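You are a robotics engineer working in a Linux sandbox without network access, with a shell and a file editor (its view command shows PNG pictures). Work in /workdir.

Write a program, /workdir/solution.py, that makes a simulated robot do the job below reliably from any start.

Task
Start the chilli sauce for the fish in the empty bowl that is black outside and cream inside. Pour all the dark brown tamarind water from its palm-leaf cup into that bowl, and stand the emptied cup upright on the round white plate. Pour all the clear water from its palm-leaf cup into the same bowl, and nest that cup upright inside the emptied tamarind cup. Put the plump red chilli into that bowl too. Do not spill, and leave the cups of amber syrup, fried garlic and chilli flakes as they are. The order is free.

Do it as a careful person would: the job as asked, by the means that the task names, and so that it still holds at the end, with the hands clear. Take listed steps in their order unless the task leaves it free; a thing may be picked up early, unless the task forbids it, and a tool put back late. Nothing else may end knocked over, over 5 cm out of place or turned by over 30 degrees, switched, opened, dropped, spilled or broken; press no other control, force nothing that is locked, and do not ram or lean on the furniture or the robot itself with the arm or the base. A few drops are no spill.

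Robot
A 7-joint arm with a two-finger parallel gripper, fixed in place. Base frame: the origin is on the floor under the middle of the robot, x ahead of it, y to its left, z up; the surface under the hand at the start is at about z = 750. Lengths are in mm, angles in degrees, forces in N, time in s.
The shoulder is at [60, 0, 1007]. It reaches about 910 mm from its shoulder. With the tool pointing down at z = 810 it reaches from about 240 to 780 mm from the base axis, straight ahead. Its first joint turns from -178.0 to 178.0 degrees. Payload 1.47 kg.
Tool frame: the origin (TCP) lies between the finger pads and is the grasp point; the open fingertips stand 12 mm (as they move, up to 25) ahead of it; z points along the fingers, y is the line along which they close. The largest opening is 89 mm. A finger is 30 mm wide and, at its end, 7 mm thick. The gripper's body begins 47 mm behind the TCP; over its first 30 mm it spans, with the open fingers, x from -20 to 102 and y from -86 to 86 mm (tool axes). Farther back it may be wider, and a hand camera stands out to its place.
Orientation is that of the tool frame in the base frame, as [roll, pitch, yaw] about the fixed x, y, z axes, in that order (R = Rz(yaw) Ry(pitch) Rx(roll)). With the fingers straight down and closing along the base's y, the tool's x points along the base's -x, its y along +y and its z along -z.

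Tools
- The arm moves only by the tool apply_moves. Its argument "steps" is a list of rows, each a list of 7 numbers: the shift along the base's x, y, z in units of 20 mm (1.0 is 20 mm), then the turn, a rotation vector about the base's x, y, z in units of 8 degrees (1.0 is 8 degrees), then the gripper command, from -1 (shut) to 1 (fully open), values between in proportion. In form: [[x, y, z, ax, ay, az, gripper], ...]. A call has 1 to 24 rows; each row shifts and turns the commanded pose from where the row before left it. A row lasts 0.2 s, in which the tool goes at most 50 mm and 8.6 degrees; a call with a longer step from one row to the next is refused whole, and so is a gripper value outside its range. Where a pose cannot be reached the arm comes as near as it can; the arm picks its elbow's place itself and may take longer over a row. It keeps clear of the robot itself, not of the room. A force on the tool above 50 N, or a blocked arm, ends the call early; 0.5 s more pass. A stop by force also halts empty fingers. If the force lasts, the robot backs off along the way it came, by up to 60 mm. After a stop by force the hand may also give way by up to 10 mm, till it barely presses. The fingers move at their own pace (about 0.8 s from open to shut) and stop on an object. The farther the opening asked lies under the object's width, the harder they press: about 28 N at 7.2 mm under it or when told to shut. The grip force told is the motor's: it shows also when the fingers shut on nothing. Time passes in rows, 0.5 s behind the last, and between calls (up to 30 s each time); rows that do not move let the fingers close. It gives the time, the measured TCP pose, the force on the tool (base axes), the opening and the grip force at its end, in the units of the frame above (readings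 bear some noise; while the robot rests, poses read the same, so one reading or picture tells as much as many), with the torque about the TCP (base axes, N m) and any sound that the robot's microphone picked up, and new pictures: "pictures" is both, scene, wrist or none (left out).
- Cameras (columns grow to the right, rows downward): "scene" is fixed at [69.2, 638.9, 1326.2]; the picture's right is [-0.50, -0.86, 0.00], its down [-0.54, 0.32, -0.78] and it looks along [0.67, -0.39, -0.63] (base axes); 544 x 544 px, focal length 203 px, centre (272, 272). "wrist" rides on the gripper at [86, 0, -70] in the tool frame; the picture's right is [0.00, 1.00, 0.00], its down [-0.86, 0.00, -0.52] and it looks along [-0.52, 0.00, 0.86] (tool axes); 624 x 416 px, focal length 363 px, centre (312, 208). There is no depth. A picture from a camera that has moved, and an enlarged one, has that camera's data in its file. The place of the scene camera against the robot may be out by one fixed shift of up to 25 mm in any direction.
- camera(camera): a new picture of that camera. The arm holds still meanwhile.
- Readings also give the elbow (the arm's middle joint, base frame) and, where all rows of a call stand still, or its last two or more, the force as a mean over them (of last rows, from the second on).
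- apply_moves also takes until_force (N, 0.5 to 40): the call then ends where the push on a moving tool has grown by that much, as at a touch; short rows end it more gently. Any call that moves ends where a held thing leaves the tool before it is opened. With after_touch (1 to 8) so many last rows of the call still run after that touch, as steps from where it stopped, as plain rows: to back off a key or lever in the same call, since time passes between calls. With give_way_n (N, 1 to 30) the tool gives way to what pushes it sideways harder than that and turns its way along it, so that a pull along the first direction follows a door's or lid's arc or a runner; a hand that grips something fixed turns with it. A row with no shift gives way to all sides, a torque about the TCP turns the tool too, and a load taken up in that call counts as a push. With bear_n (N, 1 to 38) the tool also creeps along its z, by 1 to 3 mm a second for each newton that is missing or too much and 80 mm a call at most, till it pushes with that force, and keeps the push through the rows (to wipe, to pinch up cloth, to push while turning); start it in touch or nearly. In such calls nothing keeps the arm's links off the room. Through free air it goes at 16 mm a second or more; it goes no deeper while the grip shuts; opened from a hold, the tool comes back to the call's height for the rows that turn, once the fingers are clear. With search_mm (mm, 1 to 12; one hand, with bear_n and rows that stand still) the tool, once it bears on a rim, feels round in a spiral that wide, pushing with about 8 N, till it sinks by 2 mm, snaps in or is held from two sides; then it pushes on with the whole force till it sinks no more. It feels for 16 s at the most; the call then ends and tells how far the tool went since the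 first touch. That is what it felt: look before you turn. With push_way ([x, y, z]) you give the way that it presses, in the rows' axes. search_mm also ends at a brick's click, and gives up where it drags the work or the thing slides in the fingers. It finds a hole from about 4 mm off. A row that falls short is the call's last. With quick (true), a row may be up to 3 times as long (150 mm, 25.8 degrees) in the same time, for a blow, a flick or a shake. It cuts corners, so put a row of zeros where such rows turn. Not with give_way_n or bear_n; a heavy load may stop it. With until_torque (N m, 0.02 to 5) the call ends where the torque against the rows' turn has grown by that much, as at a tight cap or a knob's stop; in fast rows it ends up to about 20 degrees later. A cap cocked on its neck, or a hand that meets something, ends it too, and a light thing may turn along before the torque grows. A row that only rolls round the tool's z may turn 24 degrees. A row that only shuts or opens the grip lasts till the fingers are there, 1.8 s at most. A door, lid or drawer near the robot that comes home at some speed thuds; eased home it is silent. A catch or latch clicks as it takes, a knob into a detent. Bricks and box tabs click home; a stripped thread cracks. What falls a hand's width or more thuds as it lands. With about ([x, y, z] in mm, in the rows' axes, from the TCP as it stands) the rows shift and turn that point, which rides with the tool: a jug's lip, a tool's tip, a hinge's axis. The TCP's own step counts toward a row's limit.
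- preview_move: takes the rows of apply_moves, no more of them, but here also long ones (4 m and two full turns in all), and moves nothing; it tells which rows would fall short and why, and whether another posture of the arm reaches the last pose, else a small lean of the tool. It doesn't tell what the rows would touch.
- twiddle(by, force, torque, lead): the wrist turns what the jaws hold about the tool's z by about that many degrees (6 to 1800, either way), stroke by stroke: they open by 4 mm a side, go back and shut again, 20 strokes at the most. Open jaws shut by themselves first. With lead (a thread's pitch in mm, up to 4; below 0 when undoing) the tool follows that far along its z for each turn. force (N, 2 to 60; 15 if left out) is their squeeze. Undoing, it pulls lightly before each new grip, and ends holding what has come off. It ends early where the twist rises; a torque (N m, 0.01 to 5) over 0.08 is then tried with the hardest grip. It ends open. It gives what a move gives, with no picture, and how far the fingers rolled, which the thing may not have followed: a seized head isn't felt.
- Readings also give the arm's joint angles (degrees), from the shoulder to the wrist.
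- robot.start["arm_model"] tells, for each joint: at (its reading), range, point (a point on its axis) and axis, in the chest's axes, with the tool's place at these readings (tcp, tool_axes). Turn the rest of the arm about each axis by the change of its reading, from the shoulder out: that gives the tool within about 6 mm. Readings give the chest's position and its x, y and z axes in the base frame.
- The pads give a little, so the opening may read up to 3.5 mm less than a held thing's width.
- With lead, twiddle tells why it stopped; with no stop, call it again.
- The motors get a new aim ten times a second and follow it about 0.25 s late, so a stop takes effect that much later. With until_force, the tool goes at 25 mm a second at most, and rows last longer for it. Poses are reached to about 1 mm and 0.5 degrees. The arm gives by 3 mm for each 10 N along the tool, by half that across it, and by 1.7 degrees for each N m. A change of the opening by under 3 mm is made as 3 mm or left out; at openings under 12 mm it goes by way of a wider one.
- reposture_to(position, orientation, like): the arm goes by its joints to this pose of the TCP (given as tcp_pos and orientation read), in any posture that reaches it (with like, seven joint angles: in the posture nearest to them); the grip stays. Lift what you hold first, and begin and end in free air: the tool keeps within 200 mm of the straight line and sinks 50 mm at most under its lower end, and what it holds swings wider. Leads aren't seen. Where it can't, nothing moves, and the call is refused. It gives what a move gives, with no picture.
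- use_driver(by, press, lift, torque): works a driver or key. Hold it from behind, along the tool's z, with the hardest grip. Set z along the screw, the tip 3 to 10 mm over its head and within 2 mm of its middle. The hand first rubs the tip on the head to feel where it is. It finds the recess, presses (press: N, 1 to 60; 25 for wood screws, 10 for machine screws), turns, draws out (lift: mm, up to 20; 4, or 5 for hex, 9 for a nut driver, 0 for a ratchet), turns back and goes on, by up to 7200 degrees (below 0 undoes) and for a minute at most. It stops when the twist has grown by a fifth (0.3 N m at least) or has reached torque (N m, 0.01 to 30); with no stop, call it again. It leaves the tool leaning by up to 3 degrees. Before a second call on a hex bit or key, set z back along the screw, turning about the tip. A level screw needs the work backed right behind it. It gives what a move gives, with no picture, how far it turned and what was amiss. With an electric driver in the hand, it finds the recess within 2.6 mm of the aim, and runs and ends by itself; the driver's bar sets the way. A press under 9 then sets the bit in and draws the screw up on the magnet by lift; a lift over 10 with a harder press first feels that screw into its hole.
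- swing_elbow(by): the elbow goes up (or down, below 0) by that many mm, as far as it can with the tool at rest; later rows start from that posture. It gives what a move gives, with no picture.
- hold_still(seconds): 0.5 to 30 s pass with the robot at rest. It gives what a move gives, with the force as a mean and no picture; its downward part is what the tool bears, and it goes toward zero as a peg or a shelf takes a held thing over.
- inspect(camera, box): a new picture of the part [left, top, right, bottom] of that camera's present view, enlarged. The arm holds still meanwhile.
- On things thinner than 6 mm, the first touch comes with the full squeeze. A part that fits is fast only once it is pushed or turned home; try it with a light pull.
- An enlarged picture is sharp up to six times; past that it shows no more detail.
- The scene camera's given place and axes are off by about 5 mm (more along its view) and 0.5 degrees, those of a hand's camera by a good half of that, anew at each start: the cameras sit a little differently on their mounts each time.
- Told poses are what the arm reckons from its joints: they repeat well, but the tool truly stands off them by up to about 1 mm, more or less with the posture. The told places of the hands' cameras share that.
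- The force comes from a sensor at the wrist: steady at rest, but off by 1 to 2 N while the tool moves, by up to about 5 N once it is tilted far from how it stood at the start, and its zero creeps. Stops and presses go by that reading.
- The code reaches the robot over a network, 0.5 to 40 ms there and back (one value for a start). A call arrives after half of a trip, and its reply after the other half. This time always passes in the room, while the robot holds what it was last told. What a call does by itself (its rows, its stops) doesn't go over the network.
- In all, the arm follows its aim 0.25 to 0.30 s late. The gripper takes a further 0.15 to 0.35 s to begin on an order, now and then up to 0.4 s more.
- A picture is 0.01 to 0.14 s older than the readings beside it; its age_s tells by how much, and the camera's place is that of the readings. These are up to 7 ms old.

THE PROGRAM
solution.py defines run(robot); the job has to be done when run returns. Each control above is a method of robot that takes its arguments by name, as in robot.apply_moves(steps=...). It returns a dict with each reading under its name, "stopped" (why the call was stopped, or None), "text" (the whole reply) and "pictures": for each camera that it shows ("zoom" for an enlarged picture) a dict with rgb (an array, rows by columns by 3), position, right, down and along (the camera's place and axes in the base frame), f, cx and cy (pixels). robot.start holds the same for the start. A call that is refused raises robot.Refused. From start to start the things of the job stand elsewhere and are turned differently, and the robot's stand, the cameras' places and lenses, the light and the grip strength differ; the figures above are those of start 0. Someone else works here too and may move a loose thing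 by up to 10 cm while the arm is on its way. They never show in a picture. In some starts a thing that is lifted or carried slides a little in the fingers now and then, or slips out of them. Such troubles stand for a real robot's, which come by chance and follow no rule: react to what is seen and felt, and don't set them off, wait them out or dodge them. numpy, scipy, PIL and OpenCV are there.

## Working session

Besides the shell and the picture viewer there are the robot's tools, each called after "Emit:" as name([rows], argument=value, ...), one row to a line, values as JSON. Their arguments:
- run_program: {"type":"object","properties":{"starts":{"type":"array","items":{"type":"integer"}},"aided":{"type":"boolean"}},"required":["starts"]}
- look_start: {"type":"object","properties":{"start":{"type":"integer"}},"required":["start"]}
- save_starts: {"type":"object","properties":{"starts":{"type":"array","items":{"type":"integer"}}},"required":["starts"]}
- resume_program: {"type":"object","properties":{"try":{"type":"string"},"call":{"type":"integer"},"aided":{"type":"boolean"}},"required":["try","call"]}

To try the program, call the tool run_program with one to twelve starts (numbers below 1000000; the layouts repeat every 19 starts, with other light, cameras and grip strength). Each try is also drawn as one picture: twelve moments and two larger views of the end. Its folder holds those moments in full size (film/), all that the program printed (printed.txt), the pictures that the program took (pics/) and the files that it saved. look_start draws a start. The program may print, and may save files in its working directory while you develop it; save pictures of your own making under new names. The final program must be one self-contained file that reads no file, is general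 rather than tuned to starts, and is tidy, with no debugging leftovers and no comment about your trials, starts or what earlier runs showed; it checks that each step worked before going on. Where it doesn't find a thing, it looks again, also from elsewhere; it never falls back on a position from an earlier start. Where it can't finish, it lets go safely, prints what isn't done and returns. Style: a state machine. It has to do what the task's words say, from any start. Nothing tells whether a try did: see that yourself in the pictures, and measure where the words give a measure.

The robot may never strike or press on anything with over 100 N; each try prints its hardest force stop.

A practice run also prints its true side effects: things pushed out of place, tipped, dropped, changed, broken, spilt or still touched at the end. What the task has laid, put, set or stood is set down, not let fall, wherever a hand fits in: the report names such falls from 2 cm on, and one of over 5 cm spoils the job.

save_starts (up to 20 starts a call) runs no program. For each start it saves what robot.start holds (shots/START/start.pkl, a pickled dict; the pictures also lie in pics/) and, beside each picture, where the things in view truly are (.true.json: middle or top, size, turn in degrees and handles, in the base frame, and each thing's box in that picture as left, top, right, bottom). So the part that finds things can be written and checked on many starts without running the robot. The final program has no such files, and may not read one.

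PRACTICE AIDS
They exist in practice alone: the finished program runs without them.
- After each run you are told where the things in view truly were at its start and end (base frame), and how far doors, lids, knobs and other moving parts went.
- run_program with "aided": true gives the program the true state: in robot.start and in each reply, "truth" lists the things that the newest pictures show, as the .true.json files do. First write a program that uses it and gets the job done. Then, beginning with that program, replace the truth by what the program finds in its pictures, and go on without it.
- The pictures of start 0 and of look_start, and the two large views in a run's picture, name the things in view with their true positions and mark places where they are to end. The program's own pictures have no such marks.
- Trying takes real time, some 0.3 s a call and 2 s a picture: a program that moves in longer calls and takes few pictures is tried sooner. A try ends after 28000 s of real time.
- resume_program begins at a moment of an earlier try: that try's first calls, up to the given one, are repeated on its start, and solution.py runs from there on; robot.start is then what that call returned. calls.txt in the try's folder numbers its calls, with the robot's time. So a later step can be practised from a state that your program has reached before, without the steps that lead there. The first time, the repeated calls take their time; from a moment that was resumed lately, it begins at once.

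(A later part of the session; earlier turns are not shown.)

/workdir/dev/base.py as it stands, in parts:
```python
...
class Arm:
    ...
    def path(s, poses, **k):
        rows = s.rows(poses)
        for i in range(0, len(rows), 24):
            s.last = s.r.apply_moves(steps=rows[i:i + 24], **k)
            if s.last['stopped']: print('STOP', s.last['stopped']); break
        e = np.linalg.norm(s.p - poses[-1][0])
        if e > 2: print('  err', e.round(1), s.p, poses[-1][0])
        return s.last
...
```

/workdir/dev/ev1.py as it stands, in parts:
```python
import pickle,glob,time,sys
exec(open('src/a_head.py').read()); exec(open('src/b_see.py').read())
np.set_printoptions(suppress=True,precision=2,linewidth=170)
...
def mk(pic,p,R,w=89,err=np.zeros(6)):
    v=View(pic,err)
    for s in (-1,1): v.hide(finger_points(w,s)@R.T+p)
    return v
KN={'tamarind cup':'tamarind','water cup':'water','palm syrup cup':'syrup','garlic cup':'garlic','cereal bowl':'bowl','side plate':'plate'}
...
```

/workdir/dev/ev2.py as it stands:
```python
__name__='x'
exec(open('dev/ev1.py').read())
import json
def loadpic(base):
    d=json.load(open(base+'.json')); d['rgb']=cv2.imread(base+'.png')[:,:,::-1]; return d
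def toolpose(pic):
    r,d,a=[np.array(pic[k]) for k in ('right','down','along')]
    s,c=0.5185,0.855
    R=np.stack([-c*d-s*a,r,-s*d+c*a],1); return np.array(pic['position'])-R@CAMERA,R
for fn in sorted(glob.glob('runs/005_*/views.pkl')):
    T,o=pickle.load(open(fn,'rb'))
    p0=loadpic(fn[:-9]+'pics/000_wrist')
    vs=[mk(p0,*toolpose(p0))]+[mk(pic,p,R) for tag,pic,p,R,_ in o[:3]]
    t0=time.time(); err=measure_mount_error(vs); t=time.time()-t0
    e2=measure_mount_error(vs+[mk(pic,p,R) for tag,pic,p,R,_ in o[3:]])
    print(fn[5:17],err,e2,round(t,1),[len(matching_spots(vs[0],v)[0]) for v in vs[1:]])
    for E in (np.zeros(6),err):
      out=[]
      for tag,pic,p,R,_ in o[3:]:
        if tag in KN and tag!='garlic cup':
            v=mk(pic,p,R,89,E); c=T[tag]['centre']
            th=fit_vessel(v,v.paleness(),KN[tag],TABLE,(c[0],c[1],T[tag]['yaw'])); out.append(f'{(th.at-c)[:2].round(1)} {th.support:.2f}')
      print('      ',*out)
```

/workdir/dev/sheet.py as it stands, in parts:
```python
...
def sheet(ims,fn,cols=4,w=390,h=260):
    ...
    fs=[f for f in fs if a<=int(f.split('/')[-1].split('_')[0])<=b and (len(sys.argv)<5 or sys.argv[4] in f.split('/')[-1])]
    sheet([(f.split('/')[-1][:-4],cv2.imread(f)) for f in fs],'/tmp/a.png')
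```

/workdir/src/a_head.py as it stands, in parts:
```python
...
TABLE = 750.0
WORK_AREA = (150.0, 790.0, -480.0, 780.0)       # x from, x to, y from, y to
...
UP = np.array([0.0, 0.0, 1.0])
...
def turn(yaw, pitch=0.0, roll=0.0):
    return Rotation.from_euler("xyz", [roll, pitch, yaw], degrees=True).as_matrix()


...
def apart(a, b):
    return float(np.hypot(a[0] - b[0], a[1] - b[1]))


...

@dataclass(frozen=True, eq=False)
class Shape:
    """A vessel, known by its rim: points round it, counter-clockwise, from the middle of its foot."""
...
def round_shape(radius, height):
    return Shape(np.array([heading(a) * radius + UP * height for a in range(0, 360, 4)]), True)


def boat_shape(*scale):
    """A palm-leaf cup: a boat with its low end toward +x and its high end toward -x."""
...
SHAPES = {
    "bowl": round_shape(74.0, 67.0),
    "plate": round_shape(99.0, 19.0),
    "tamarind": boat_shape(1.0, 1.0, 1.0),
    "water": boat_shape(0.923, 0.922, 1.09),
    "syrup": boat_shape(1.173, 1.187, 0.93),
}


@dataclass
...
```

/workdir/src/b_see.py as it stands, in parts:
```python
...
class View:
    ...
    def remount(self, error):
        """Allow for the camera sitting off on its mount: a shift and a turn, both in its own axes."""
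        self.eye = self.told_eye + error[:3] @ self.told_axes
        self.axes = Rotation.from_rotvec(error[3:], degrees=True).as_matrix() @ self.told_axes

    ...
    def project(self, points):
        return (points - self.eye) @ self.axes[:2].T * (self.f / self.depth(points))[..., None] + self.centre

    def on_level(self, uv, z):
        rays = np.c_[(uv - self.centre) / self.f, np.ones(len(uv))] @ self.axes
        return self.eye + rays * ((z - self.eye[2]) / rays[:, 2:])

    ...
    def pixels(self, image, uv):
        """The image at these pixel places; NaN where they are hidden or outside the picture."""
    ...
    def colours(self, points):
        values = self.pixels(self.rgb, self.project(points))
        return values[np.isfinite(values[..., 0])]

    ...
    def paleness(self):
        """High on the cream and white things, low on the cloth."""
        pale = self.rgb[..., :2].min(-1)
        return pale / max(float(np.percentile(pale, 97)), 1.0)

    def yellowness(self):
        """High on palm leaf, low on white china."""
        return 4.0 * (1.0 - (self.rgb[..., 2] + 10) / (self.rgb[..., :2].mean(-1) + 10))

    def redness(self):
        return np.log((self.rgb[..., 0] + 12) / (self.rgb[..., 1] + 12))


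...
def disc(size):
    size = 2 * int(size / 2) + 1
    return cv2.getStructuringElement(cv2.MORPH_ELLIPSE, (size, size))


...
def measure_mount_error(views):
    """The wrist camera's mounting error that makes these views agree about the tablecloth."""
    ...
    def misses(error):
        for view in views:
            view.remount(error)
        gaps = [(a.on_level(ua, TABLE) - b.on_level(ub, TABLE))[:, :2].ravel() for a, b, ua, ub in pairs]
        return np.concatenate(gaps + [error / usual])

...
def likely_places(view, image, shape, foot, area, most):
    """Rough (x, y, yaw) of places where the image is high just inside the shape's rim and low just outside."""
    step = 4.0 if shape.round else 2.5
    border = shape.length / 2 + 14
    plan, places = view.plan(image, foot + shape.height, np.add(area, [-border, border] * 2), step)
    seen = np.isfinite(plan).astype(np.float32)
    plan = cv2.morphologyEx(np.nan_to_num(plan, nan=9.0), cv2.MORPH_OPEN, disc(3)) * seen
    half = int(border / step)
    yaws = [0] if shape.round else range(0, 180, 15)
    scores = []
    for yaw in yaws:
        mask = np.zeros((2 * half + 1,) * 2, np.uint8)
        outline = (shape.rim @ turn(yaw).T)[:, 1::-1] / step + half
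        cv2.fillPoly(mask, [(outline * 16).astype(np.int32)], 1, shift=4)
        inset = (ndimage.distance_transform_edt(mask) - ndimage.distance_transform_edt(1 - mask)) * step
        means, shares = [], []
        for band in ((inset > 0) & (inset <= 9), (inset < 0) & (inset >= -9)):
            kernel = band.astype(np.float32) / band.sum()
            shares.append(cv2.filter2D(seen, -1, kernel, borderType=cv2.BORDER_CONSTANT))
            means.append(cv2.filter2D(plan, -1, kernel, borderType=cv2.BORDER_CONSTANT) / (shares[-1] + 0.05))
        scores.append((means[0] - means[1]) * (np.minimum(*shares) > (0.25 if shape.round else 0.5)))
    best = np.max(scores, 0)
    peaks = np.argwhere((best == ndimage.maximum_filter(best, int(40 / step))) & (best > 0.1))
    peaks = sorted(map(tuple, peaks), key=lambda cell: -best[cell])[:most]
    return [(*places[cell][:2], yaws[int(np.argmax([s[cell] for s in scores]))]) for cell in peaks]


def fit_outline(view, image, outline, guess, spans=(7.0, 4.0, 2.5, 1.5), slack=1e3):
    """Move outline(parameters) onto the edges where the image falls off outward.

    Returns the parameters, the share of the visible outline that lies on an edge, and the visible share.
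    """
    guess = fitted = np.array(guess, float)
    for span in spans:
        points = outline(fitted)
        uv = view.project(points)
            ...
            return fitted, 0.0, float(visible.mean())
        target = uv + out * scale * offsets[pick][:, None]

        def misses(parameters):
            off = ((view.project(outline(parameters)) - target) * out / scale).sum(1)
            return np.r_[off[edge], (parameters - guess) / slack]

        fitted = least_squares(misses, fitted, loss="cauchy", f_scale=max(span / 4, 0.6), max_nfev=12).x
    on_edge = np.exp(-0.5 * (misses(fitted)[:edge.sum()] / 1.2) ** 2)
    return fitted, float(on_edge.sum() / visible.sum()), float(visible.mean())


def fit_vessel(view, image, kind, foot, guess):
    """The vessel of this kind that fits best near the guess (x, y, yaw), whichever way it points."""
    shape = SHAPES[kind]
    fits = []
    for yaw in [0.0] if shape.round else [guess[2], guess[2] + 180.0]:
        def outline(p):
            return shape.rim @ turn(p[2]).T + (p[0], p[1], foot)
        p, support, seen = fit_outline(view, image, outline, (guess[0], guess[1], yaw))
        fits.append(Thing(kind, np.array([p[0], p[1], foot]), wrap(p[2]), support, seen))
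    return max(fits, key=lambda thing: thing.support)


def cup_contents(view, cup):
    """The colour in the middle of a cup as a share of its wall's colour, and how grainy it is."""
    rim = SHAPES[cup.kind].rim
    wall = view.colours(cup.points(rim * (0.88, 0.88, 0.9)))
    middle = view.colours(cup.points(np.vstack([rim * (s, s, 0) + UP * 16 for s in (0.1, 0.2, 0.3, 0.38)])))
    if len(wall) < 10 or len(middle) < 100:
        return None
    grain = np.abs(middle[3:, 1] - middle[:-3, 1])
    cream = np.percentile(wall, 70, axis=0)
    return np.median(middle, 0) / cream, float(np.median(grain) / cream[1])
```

```bash
cd /workdir; python3 - <<'E'
s=open('src/a_head.py').read()
s=s.replace('''Rotation.from_euler("xyz", [roll, pitch, yaw], degrees=True)''','''Rotation.from_euler("ZXY", [yaw, roll, pitch], degrees=True)''')
s=s.replace('round_shape(74.0, 67.0)','round_shape(74.3, 67.0)').replace('round_shape(99.0, 19.0)','round_shape(100.2, 19.0)')
s=s.replace('''@dataclass
class Thing''','''GRIP_WIDTH = {"tamarind": 64.0, "water": 59.0, "chilli": 19.0}
GRIP_HEIGHT = {"tamarind": 33.0, "water": 37.0, "chilli": 27.5}     # of the TCP over the thing's foot
PLATE_FLOOR = TABLE + 6.5
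NEST_FLOOR = PLATE_FLOOR + 6.0
OBSTACLES = {                                   # radius and top of a cylinder round the thing
    "bowl": (76.0, 819.0), "plate": (100.0, 771.0), "bottle": (50.0, 1050.0),
    "tamarind": (46.0, 795.0), "water": (43.0, 799.0), "syrup": (54.0, 792.0), "garlic": (43.0, 792.0),
}


@dataclass
class Thing''')
s=s.replace('''    "syrup": boat_shape(1.173, 1.187, 0.93),
}

''','''    "syrup": boat_shape(1.173, 1.187, 0.93),
    "garlic": boat_shape(0.923, 0.922, 0.93),
}
''')
open('src/a_head.py','w').write(s)
s=open('src/b_see.py').read()
s=s.replace('''        """High on palm leaf, low on white china."""
        return 4.0 * (1.0 - (self.rgb[..., 2] + 10) / (self.rgb[..., :2].mean(-1) + 10))
''','''        """High on palm leaf, low on white china and on the cloth."""
        smooth = cv2.GaussianBlur(self.rgb, (0, 0), 0.8)
        return 4.0 * (smooth[..., :2].min(-1) - smooth[..., 2]) / (smooth.max(-1) + 40)
''')
s=s.replace('''        p, support, seen = fit_outline(view, image, outline, (guess[0], guess[1], yaw))
''','''        spans = (9.0, 5.0, 3.5) if shape.round else (7.0, 4.0, 2.5, 2.0)
        p, support, seen = fit_outline(view, image, outline, (guess[0], guess[1], yaw), spans)
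''').replace("spans=(7.0, 4.0, 2.5, 1.5), slack","spans, slack").replace("misses(fitted)[:edge.sum()] / 1.2)","misses(fitted)[:edge.sum()] / (0.6 * spans[-1]))")
s=s[:s.index('def cup_contents')]
s+='''def cup_contents(view, cup):
    """What a cup holds, from the colour in its middle as a share of its wall's colour; None if hidden."""
    rim = SHAPES[cup.kind].rim
    wall = view.colours(cup.points(rim * (0.88, 0.88, 0.9)))
    middle = view.colours(cup.points(np.vstack([rim * (s, s, 0) + UP * 16 for s in (0.1, 0.2, 0.3, 0.38)])))
    if len(wall) < 10 or len(middle) < 150:
        return None
    cream = np.percentile(wall, 70, axis=0)
    red, green, blue = np.median(middle, 0) / cream
    grain = np.median(np.abs(middle[4:, 1] - middle[:-4, 1])) / cream[1]
    if grain > 0.035:
        return "garlic"
    if red < 0.55 and green < 0.85 * red + 0.07:
        return "tamarind"
    if blue < 0.85 * red:
        return "syrup"
    return "water" if blue > 1.02 * red and green < 0.9 else "nothing"


def find_cups(view, area):
    """The cups that stand on the table in this area, each named after what it holds."""
    image = view.paleness()
    cups = []
    for guess in likely_places(view, image, SHAPES["tamarind"], TABLE, area, 8):
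        cup = fit_vessel(view, image, "tamarind", TABLE, guess)
        contents = cup_contents(view, cup)
        if contents in SHAPES:
            cup = fit_vessel(view, image, contents, TABLE, (*cup.at[:2], cup.yaw))
            if cup.support > 0.7 and cup.seen > 0.55 and cup_contents(view, cup) == contents:
                cups.append(cup)
    return cups


def find_dishes(view, kind, area):
    """Bowls or plates in this area: a round rim of the right size with a pale, even lining."""
    image = view.paleness()
    shape = SHAPES[kind]
    dishes = []
    for guess in likely_places(view, image, shape, TABLE, area, 3):
        dish = fit_vessel(view, image, kind, TABLE, guess)
        lining = view.pixels(image, view.project(dish.points(shape.rim * (0.9, 0.9, 1.0))))
        lining = lining[np.isfinite(lining)]
        if dish.support > 0.75 and dish.seen > 0.35 and len(lining) and np.percentile(lining, 20) > 0.5:
            dishes.append(dish)
    return dishes


def find_bare_cups(view, kind, foot, area):
    """Emptied cups of this kind in this area, on the cloth or on the plate."""
    cups = []
    for image in (view.yellowness(), view.paleness()):
        for guess in likely_places(view, image, SHAPES[kind], foot, area, 2):
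            cups.append(fit_vessel(view, image, kind, foot, guess))
    return [cup for cup in cups if cup.support > 0.65 and cup.seen > 0.55]


def blobs(view, mask, z):
    """Each patch of a mask as points on the level z, with its area in square mm."""
    labels, count = ndimage.label(mask & (view.hidden == 0))
    for index, box in enumerate(ndimage.find_objects(labels), 1):
        rows, columns = np.nonzero(labels[box] == index)
        if len(rows) > 25:
            points = view.on_level(np.c_[columns + box[1].start, rows + box[0].start], z)
            depth = view.depth(points)
            yield points, float(np.sum(depth ** 3) / view.f ** 2 / abs(view.eye[2] - z))


def inside(area, place):
    return area[0] <= place[0] <= area[1] and area[2] <= place[1] <= area[3]


def red_mask(view):
    red = (view.redness() > 0.85) & (view.rgb[..., 2] > 0.75 * view.rgb[..., 1])
    return ndimage.binary_fill_holes(cv2.morphologyEx(red.astype(np.uint8), cv2.MORPH_CLOSE, disc(5)))


def find_chillies(view, area, foot=TABLE):
    """Plump red chillies in this area, each by the middle of its body and the way it runs there."""
    chillies = []
    for points, size in blobs(view, red_mask(view), foot + 9.0):
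        middle = points.mean(0)
        flat = points[:, :2] - middle[:2]
        way = np.linalg.eigh(flat.T @ flat)[1][:, 1]
        along = flat @ way
        waist = np.abs(along) < 13
        if not (inside(area, middle) and 55 < np.ptp(along) < 100 and 650 < size < 1700 and waist.any()):
            continue
        across = flat @ (-way[1], way[0])
        slope, offset = np.polyfit(along[waist], across[waist], 1)
        if 12 < size / np.ptp(along) < 22 and np.ptp(across[waist]) < 30:
            yaw = np.degrees(np.arctan2(way[1], way[0]) + np.arctan(slope))
            chillies.append(Thing("chilli", middle + (-way[1] * offset, way[0] * offset, -9.0), yaw, seen=size / 1200))
    return chillies


def find_bottles(view):
    """The tall sauce bottle, by its purple label."""
    red, green, blue = np.moveaxis(view.rgb + 10, -1, 0)
    purple = cv2.morphologyEx(((blue > 1.25 * green) & (blue > 1.1 * red) & (red > 0.97 * green)).astype(np.uint8),
                              cv2.MORPH_CLOSE, disc(9))
    bottles = []
    for points, size in blobs(view, purple > 0, TABLE + 70):
        label = points.mean(0)
        if size > 1200 and inside(WORK_AREA, label):
            behind = (label - view.eye) * (1, 1, 0)
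            at = (label + 25 * behind / np.linalg.norm(behind)) * (1, 1, 0) + UP * TABLE
            bottles.append(Thing("bottle", at, seen=size / 4000))
    return bottles


def find(view, kind, area):
    if kind == "chilli":
        return find_chillies(view, area)
    if SHAPES[kind].round:
        return find_dishes(view, kind, area)
    return [cup for cup in find_cups(view, area) if cup.kind == kind]


def best(things):
    return max(things, key=lambda thing: thing.support * (1 + thing.seen), default=None)


'''
s=s.replace("    best = np.max(scores, 0)","    top = np.max(scores, 0)").replace("(best == ndimage.maximum_filter(best, int(40 / step))) & (best > 0.1)","(top == ndimage.maximum_filter(top, int(40 / step))) & (top > 0.1)").replace("-best[cell]","-top[cell]")
open('src/b_see.py','w').write(s)
E
cat > dev/ev4.py <<'E'
exec(open('dev/ev2.py').read().split('for fn in')[0])
KN.update({'plump red chilli':'chilli','fish sauce bottle':'bottle'}); NK={v:k for k,v in KN.items()}
st={}
for fn in sorted(glob.glob('runs/005_*/views.pkl')):
    T,o=pickle.load(open(fn,'rb'))
    p0=loadpic(fn[:-9]+'pics/000_wrist')
    vs=[mk(p0,*toolpose(p0))]+[mk(pic,p,R) for tag,pic,p,R,_ in o]
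    err=measure_mount_error(vs[:4])
    for v in vs: v.remount(err)
    got={}
    for i,v in enumerate(vs):
        th=find_cups(v,WORK_AREA)+find_dishes(v,'bowl',WORK_AREA)+find_dishes(v,'plate',WORK_AREA)+find_chillies(v,WORK_AREA)+find_bottles(v)
        for t in th:
            if NK[t.kind] not in T: continue
            d=apart(T[NK[t.kind]]['centre'],t.at)
            if d>(40 if t.kind=='bottle' else 12): print('FALSE',fn[5:17],i,t,round(d))
            else:
                st.setdefault(t.kind,[]).append((d,t.support,t.seen)); got.setdefault(t.kind,[]).append(i)
    print(fn[5:17],{k:''.join(map(str,v)) for k,v in sorted(got.items())})
for k,a in st.items(): print(k,np.min(a,0),np.median(a,0),np.max(a,0))
E
python3 dev/ev4.py
```

```text
FALSE 005_start100 1 Thing(kind='chilli', at=array([292.35,  24.33, 750.  ]), yaw=np.float64(-181.722291587093), support=1.0, seen=0.6763623508127303) 15
FALSE 005_start100 3 Thing(kind='chilli', at=array([290.47,  19.74, 750.  ]), yaw=np.float64(173.41724926037168), support=1.0, seen=0.7587453129516517) 16
FALSE 005_start100 4 Thing(kind='chilli', at=array([287.35,  20.38, 750.  ]), yaw=np.float64(167.97879571798958), support=1.0, seen=0.9635376620141212) 13
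005_start100 {'bowl': '01239', 'chilli': '29', 'garlic': '1278', 'plate': '1210', 'syrup': '056', 'tamarind': '012678', 'water': '01256'}
FALSE 005_start101 0 Thing(kind='plate', at=array([799.86, 613.92, 750.  ]), yaw=np.float64(31.04494085633729), support=0.8538880756969487, seen=0.4888888888888889) 557
FALSE 005_start101 3 Thing(kind='chilli', at=array([ 378.35, -339.33,  750.  ]), yaw=np.float64(153.09912069032907), support=1.0, seen=0.8894016570270945) 13
FALSE 005_start101 4 Thing(kind='chilli', at=array([ 377.48, -339.35,  750.  ]), yaw=np.float64(147.70789982070056), support=1.0, seen=0.9339573573191887) 12
005_start101 {'bowl': '0238', 'garlic': '127', 'plate': '0129', 'syrup': '3', 'tamarind': '01267', 'water': '235'}
FALSE 005_start102 5 Thing(kind='garlic', at=array([740.63, -96.98, 750.  ]), yaw=np.float64(64.93202866034542), support=0.7467033668111736, seen=0.625) 578
005_start102 {'bowl': '01239', 'chilli': '234', 'garlic': '128', 'plate': '01210', 'syrup': '2356', 'tamarind': '0127', 'water': '12356'}
005_start103 {'bowl': '3', 'chilli': '0234', 'garlic': '1289', 'plate': '01210', 'syrup': '2356', 'tamarind': '0126789', 'water': '123567'}
FALSE 005_start104 0 Thing(kind='syrup', at=array([683.63, 362.5 , 750.  ]), yaw=np.float64(22.089487803848982), support=0.7132062552959342, seen=0.6388888888888888) 409
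FALSE 005_start104 0 Thing(kind='bowl', at=array([ 777.11, -213.63,  750.  ]), yaw=np.float64(-8.97746367799246), support=0.8190121714870662, seen=0.37777777777777777) 365
005_start104 {'bowl': '0239', 'chilli': '02349', 'garlic': '1278', 'plate': '01210', 'syrup': '2356', 'tamarind': '012678', 'water': '01236'}
005_start95/ {'bottle': '0', 'bowl': '029', 'chilli': '0234', 'garlic': '01278', 'plate': '01210', 'syrup': '02356', 'tamarind': '012678', 'water': '012367'}
FALSE 005_start96/ 0 Thing(kind='chilli', at=array([ 579.28, -190.04,  750.  ]), yaw=np.float64(176.94555884399406), support=1.0, seen=1.0088910860991527) 14
005_start96/ {'bottle': '0', 'bowl': '039', 'chilli': '2345', 'garlic': '01278', 'plate': '012310', 'syrup': '025', 'tamarind': '012378', 'water': '0236'}
FALSE 005_start97/ 2 Thing(kind='chilli', at=array([ 566.39, -243.9 ,  750.  ]), yaw=np.float64(88.47581580630055), support=1.0, seen=0.6853457124951126) 17
FALSE 005_start97/ 5 Thing(kind='garlic', at=array([ 738.49, -150.24,  750.  ]), yaw=np.float64(69.14965268762859), support=0.7114529834047476, seen=0.5555555555555556) 581
005_start97/ {'bowl': '1239', 'chilli': '034', 'garlic': '128', 'plate': '110', 'syrup': '0235', 'tamarind': '12678', 'water': '0126'}
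FALSE 005_start98/ 0 Thing(kind='chilli', at=array([ 314.76, -173.79,  750.  ]), yaw=np.float64(61.84035031004657), support=1.0, seen=0.8617101475186072) 12
FALSE 005_start98/ 3 Thing(kind='chilli', at=array([ 314.6 , -174.29,  750.  ]), yaw=np.float64(67.59870372023704), support=1.0, seen=0.813426119670389) 13
FALSE 005_start98/ 8 Thing(kind='tamarind', at=array([633.1 , 585.96, 750.  ]), yaw=np.float64(-85.06554694954313), support=0.7383832854621072, seen=0.6111111111111112) 274
FALSE 005_start98/ 9 Thing(kind='chilli', at=array([ 315.64, -177.75,  750.  ]), yaw=np.float64(66.18680938879163), support=1.0, seen=0.782639689235464) 14
005_start98/ {'bowl': '0239', 'chilli': '4', 'garlic': '1278', 'plate': '110', 'syrup': '0235', 'tamarind': '01278', 'water': '0126'}
FALSE 005_start99/ 0 Thing(kind='bowl', at=array([719.52, 569.66, 750.  ]), yaw=np.float64(0.30568911936038035), support=0.7714694998965276, seen=0.35555555555555557) 643
FALSE 005_start99/ 5 Thing(kind='garlic', at=array([ 746.45, -143.31,  750.  ]), yaw=np.float64(-9.990596124924025), support=0.7283296758047701, seen=0.6111111111111112) 576
005_start99/ {'bowl': '029', 'chilli': '2345', 'garlic': '128', 'plate': '01210', 'syrup': '23566', 'tamarind': '01267', 'water': '01234567'}
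water [0.09 0.78 0.57] [1.67 0.93 1.  ] [2.95 0.97 1.  ]
tamarind [0.21 0.76 0.57] [2.02 0.96 1.  ] [3.83 0.98 1.  ]
syrup [0.79 0.77 0.56] [1.89 0.89 1.  ] [4.25 0.96 1.  ]
bowl [0.05 0.94 0.39] [1.78 0.99 1.  ] [3.57 1.   1.  ]
garlic [0.21 0.8  0.68] [2.24 0.88 1.  ] [5.07 0.93 1.  ]
plate [0.85 0.94 0.36] [1.74 0.99 0.88] [4.62 1.   1.  ]
chilli [6.35 1.   0.78] [9.67 1.   0.93] [11.86  1.    1.16]
bottle [18.63  1.    0.35] [20.15  1.    0.41] [21.66  1.    0.47]
```

```bash
cd /workdir; cat > dev/ev5.py <<'E'
exec(open('dev/ev2.py').read().split('for fn in')[0])
sys.path.insert(0,'dev'); from sheet import sheet
ims=[]
for fn in sorted(glob.glob('runs/005_*/views.pkl')):
    T,o=pickle.load(open(fn,'rb'))
    v=mk(*o[0][1:4]); uv=v.project(np.array(T['fish sauce bottle']['centre'])-[0,0,80]).astype(int)
    r,g,b=np.moveaxis(v.rgb+10,-1,0)
    w=np.percentile(v.rgb.reshape(-1,3),97,axis=0); w=w/w.mean(); r,g,b=r/w[0],g/w[1],b/w[2]
    m=(b>1.15*g)&(b>1.1*r)&(r>0.93*g)
    im=o[0][1]['rgb'][:160,uv[0]-80:uv[0]+80,::-1]
    ims.append(np.hstack([im,np.repeat(m[:160,uv[0]-80:uv[0]+80,None],3,2).astype(np.uint8)*255]))
    print(w,[(p.mean(0)[:2]-T['fish sauce bottle']['centre'][:2],round(s)) for p,s in blobs(v,cv2.morphologyEx(m.astype(np.uint8),cv2.MORPH_CLOSE,disc(9))>0,820)])
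sheet(ims,'/tmp/a.png',4,320,160)
E
python3 dev/ev5.py
```

```text
[0.98 1.01 1.02] [(array([-19.56, -17.97]), 840)]
[1.   1.   0.99] [(array([-15.22, -17.49]), 403)]
[1. 1. 1.] [(array([ 72.21, 138.69]), 84), (array([-16.14, -20.76]), 650), (array([-26.78, -42.59]), 122)]
[1.02 1.01 0.97] [(array([ 70.8 , 100.34]), 107), (array([-16.87, -21.18]), 333)]
[0.98 1.   1.02] [(array([-19.14, -11.58]), 437)]
[1.03 1.   0.97] [(array([-22.78, -17.63]), 242)]
[1.   0.99 1.01] [(array([-20.82, -14.49]), 356)]
[1. 1. 1.] [(array([70.57, 94.33]), 101), (array([-19.78, -23.56]), 365)]
[0.99 1.   1.01] [(array([-17.21, -15.99]), 436)]
[0.98 1.01 1.01] [(array([-20.67, -14.77]), 464)]
```

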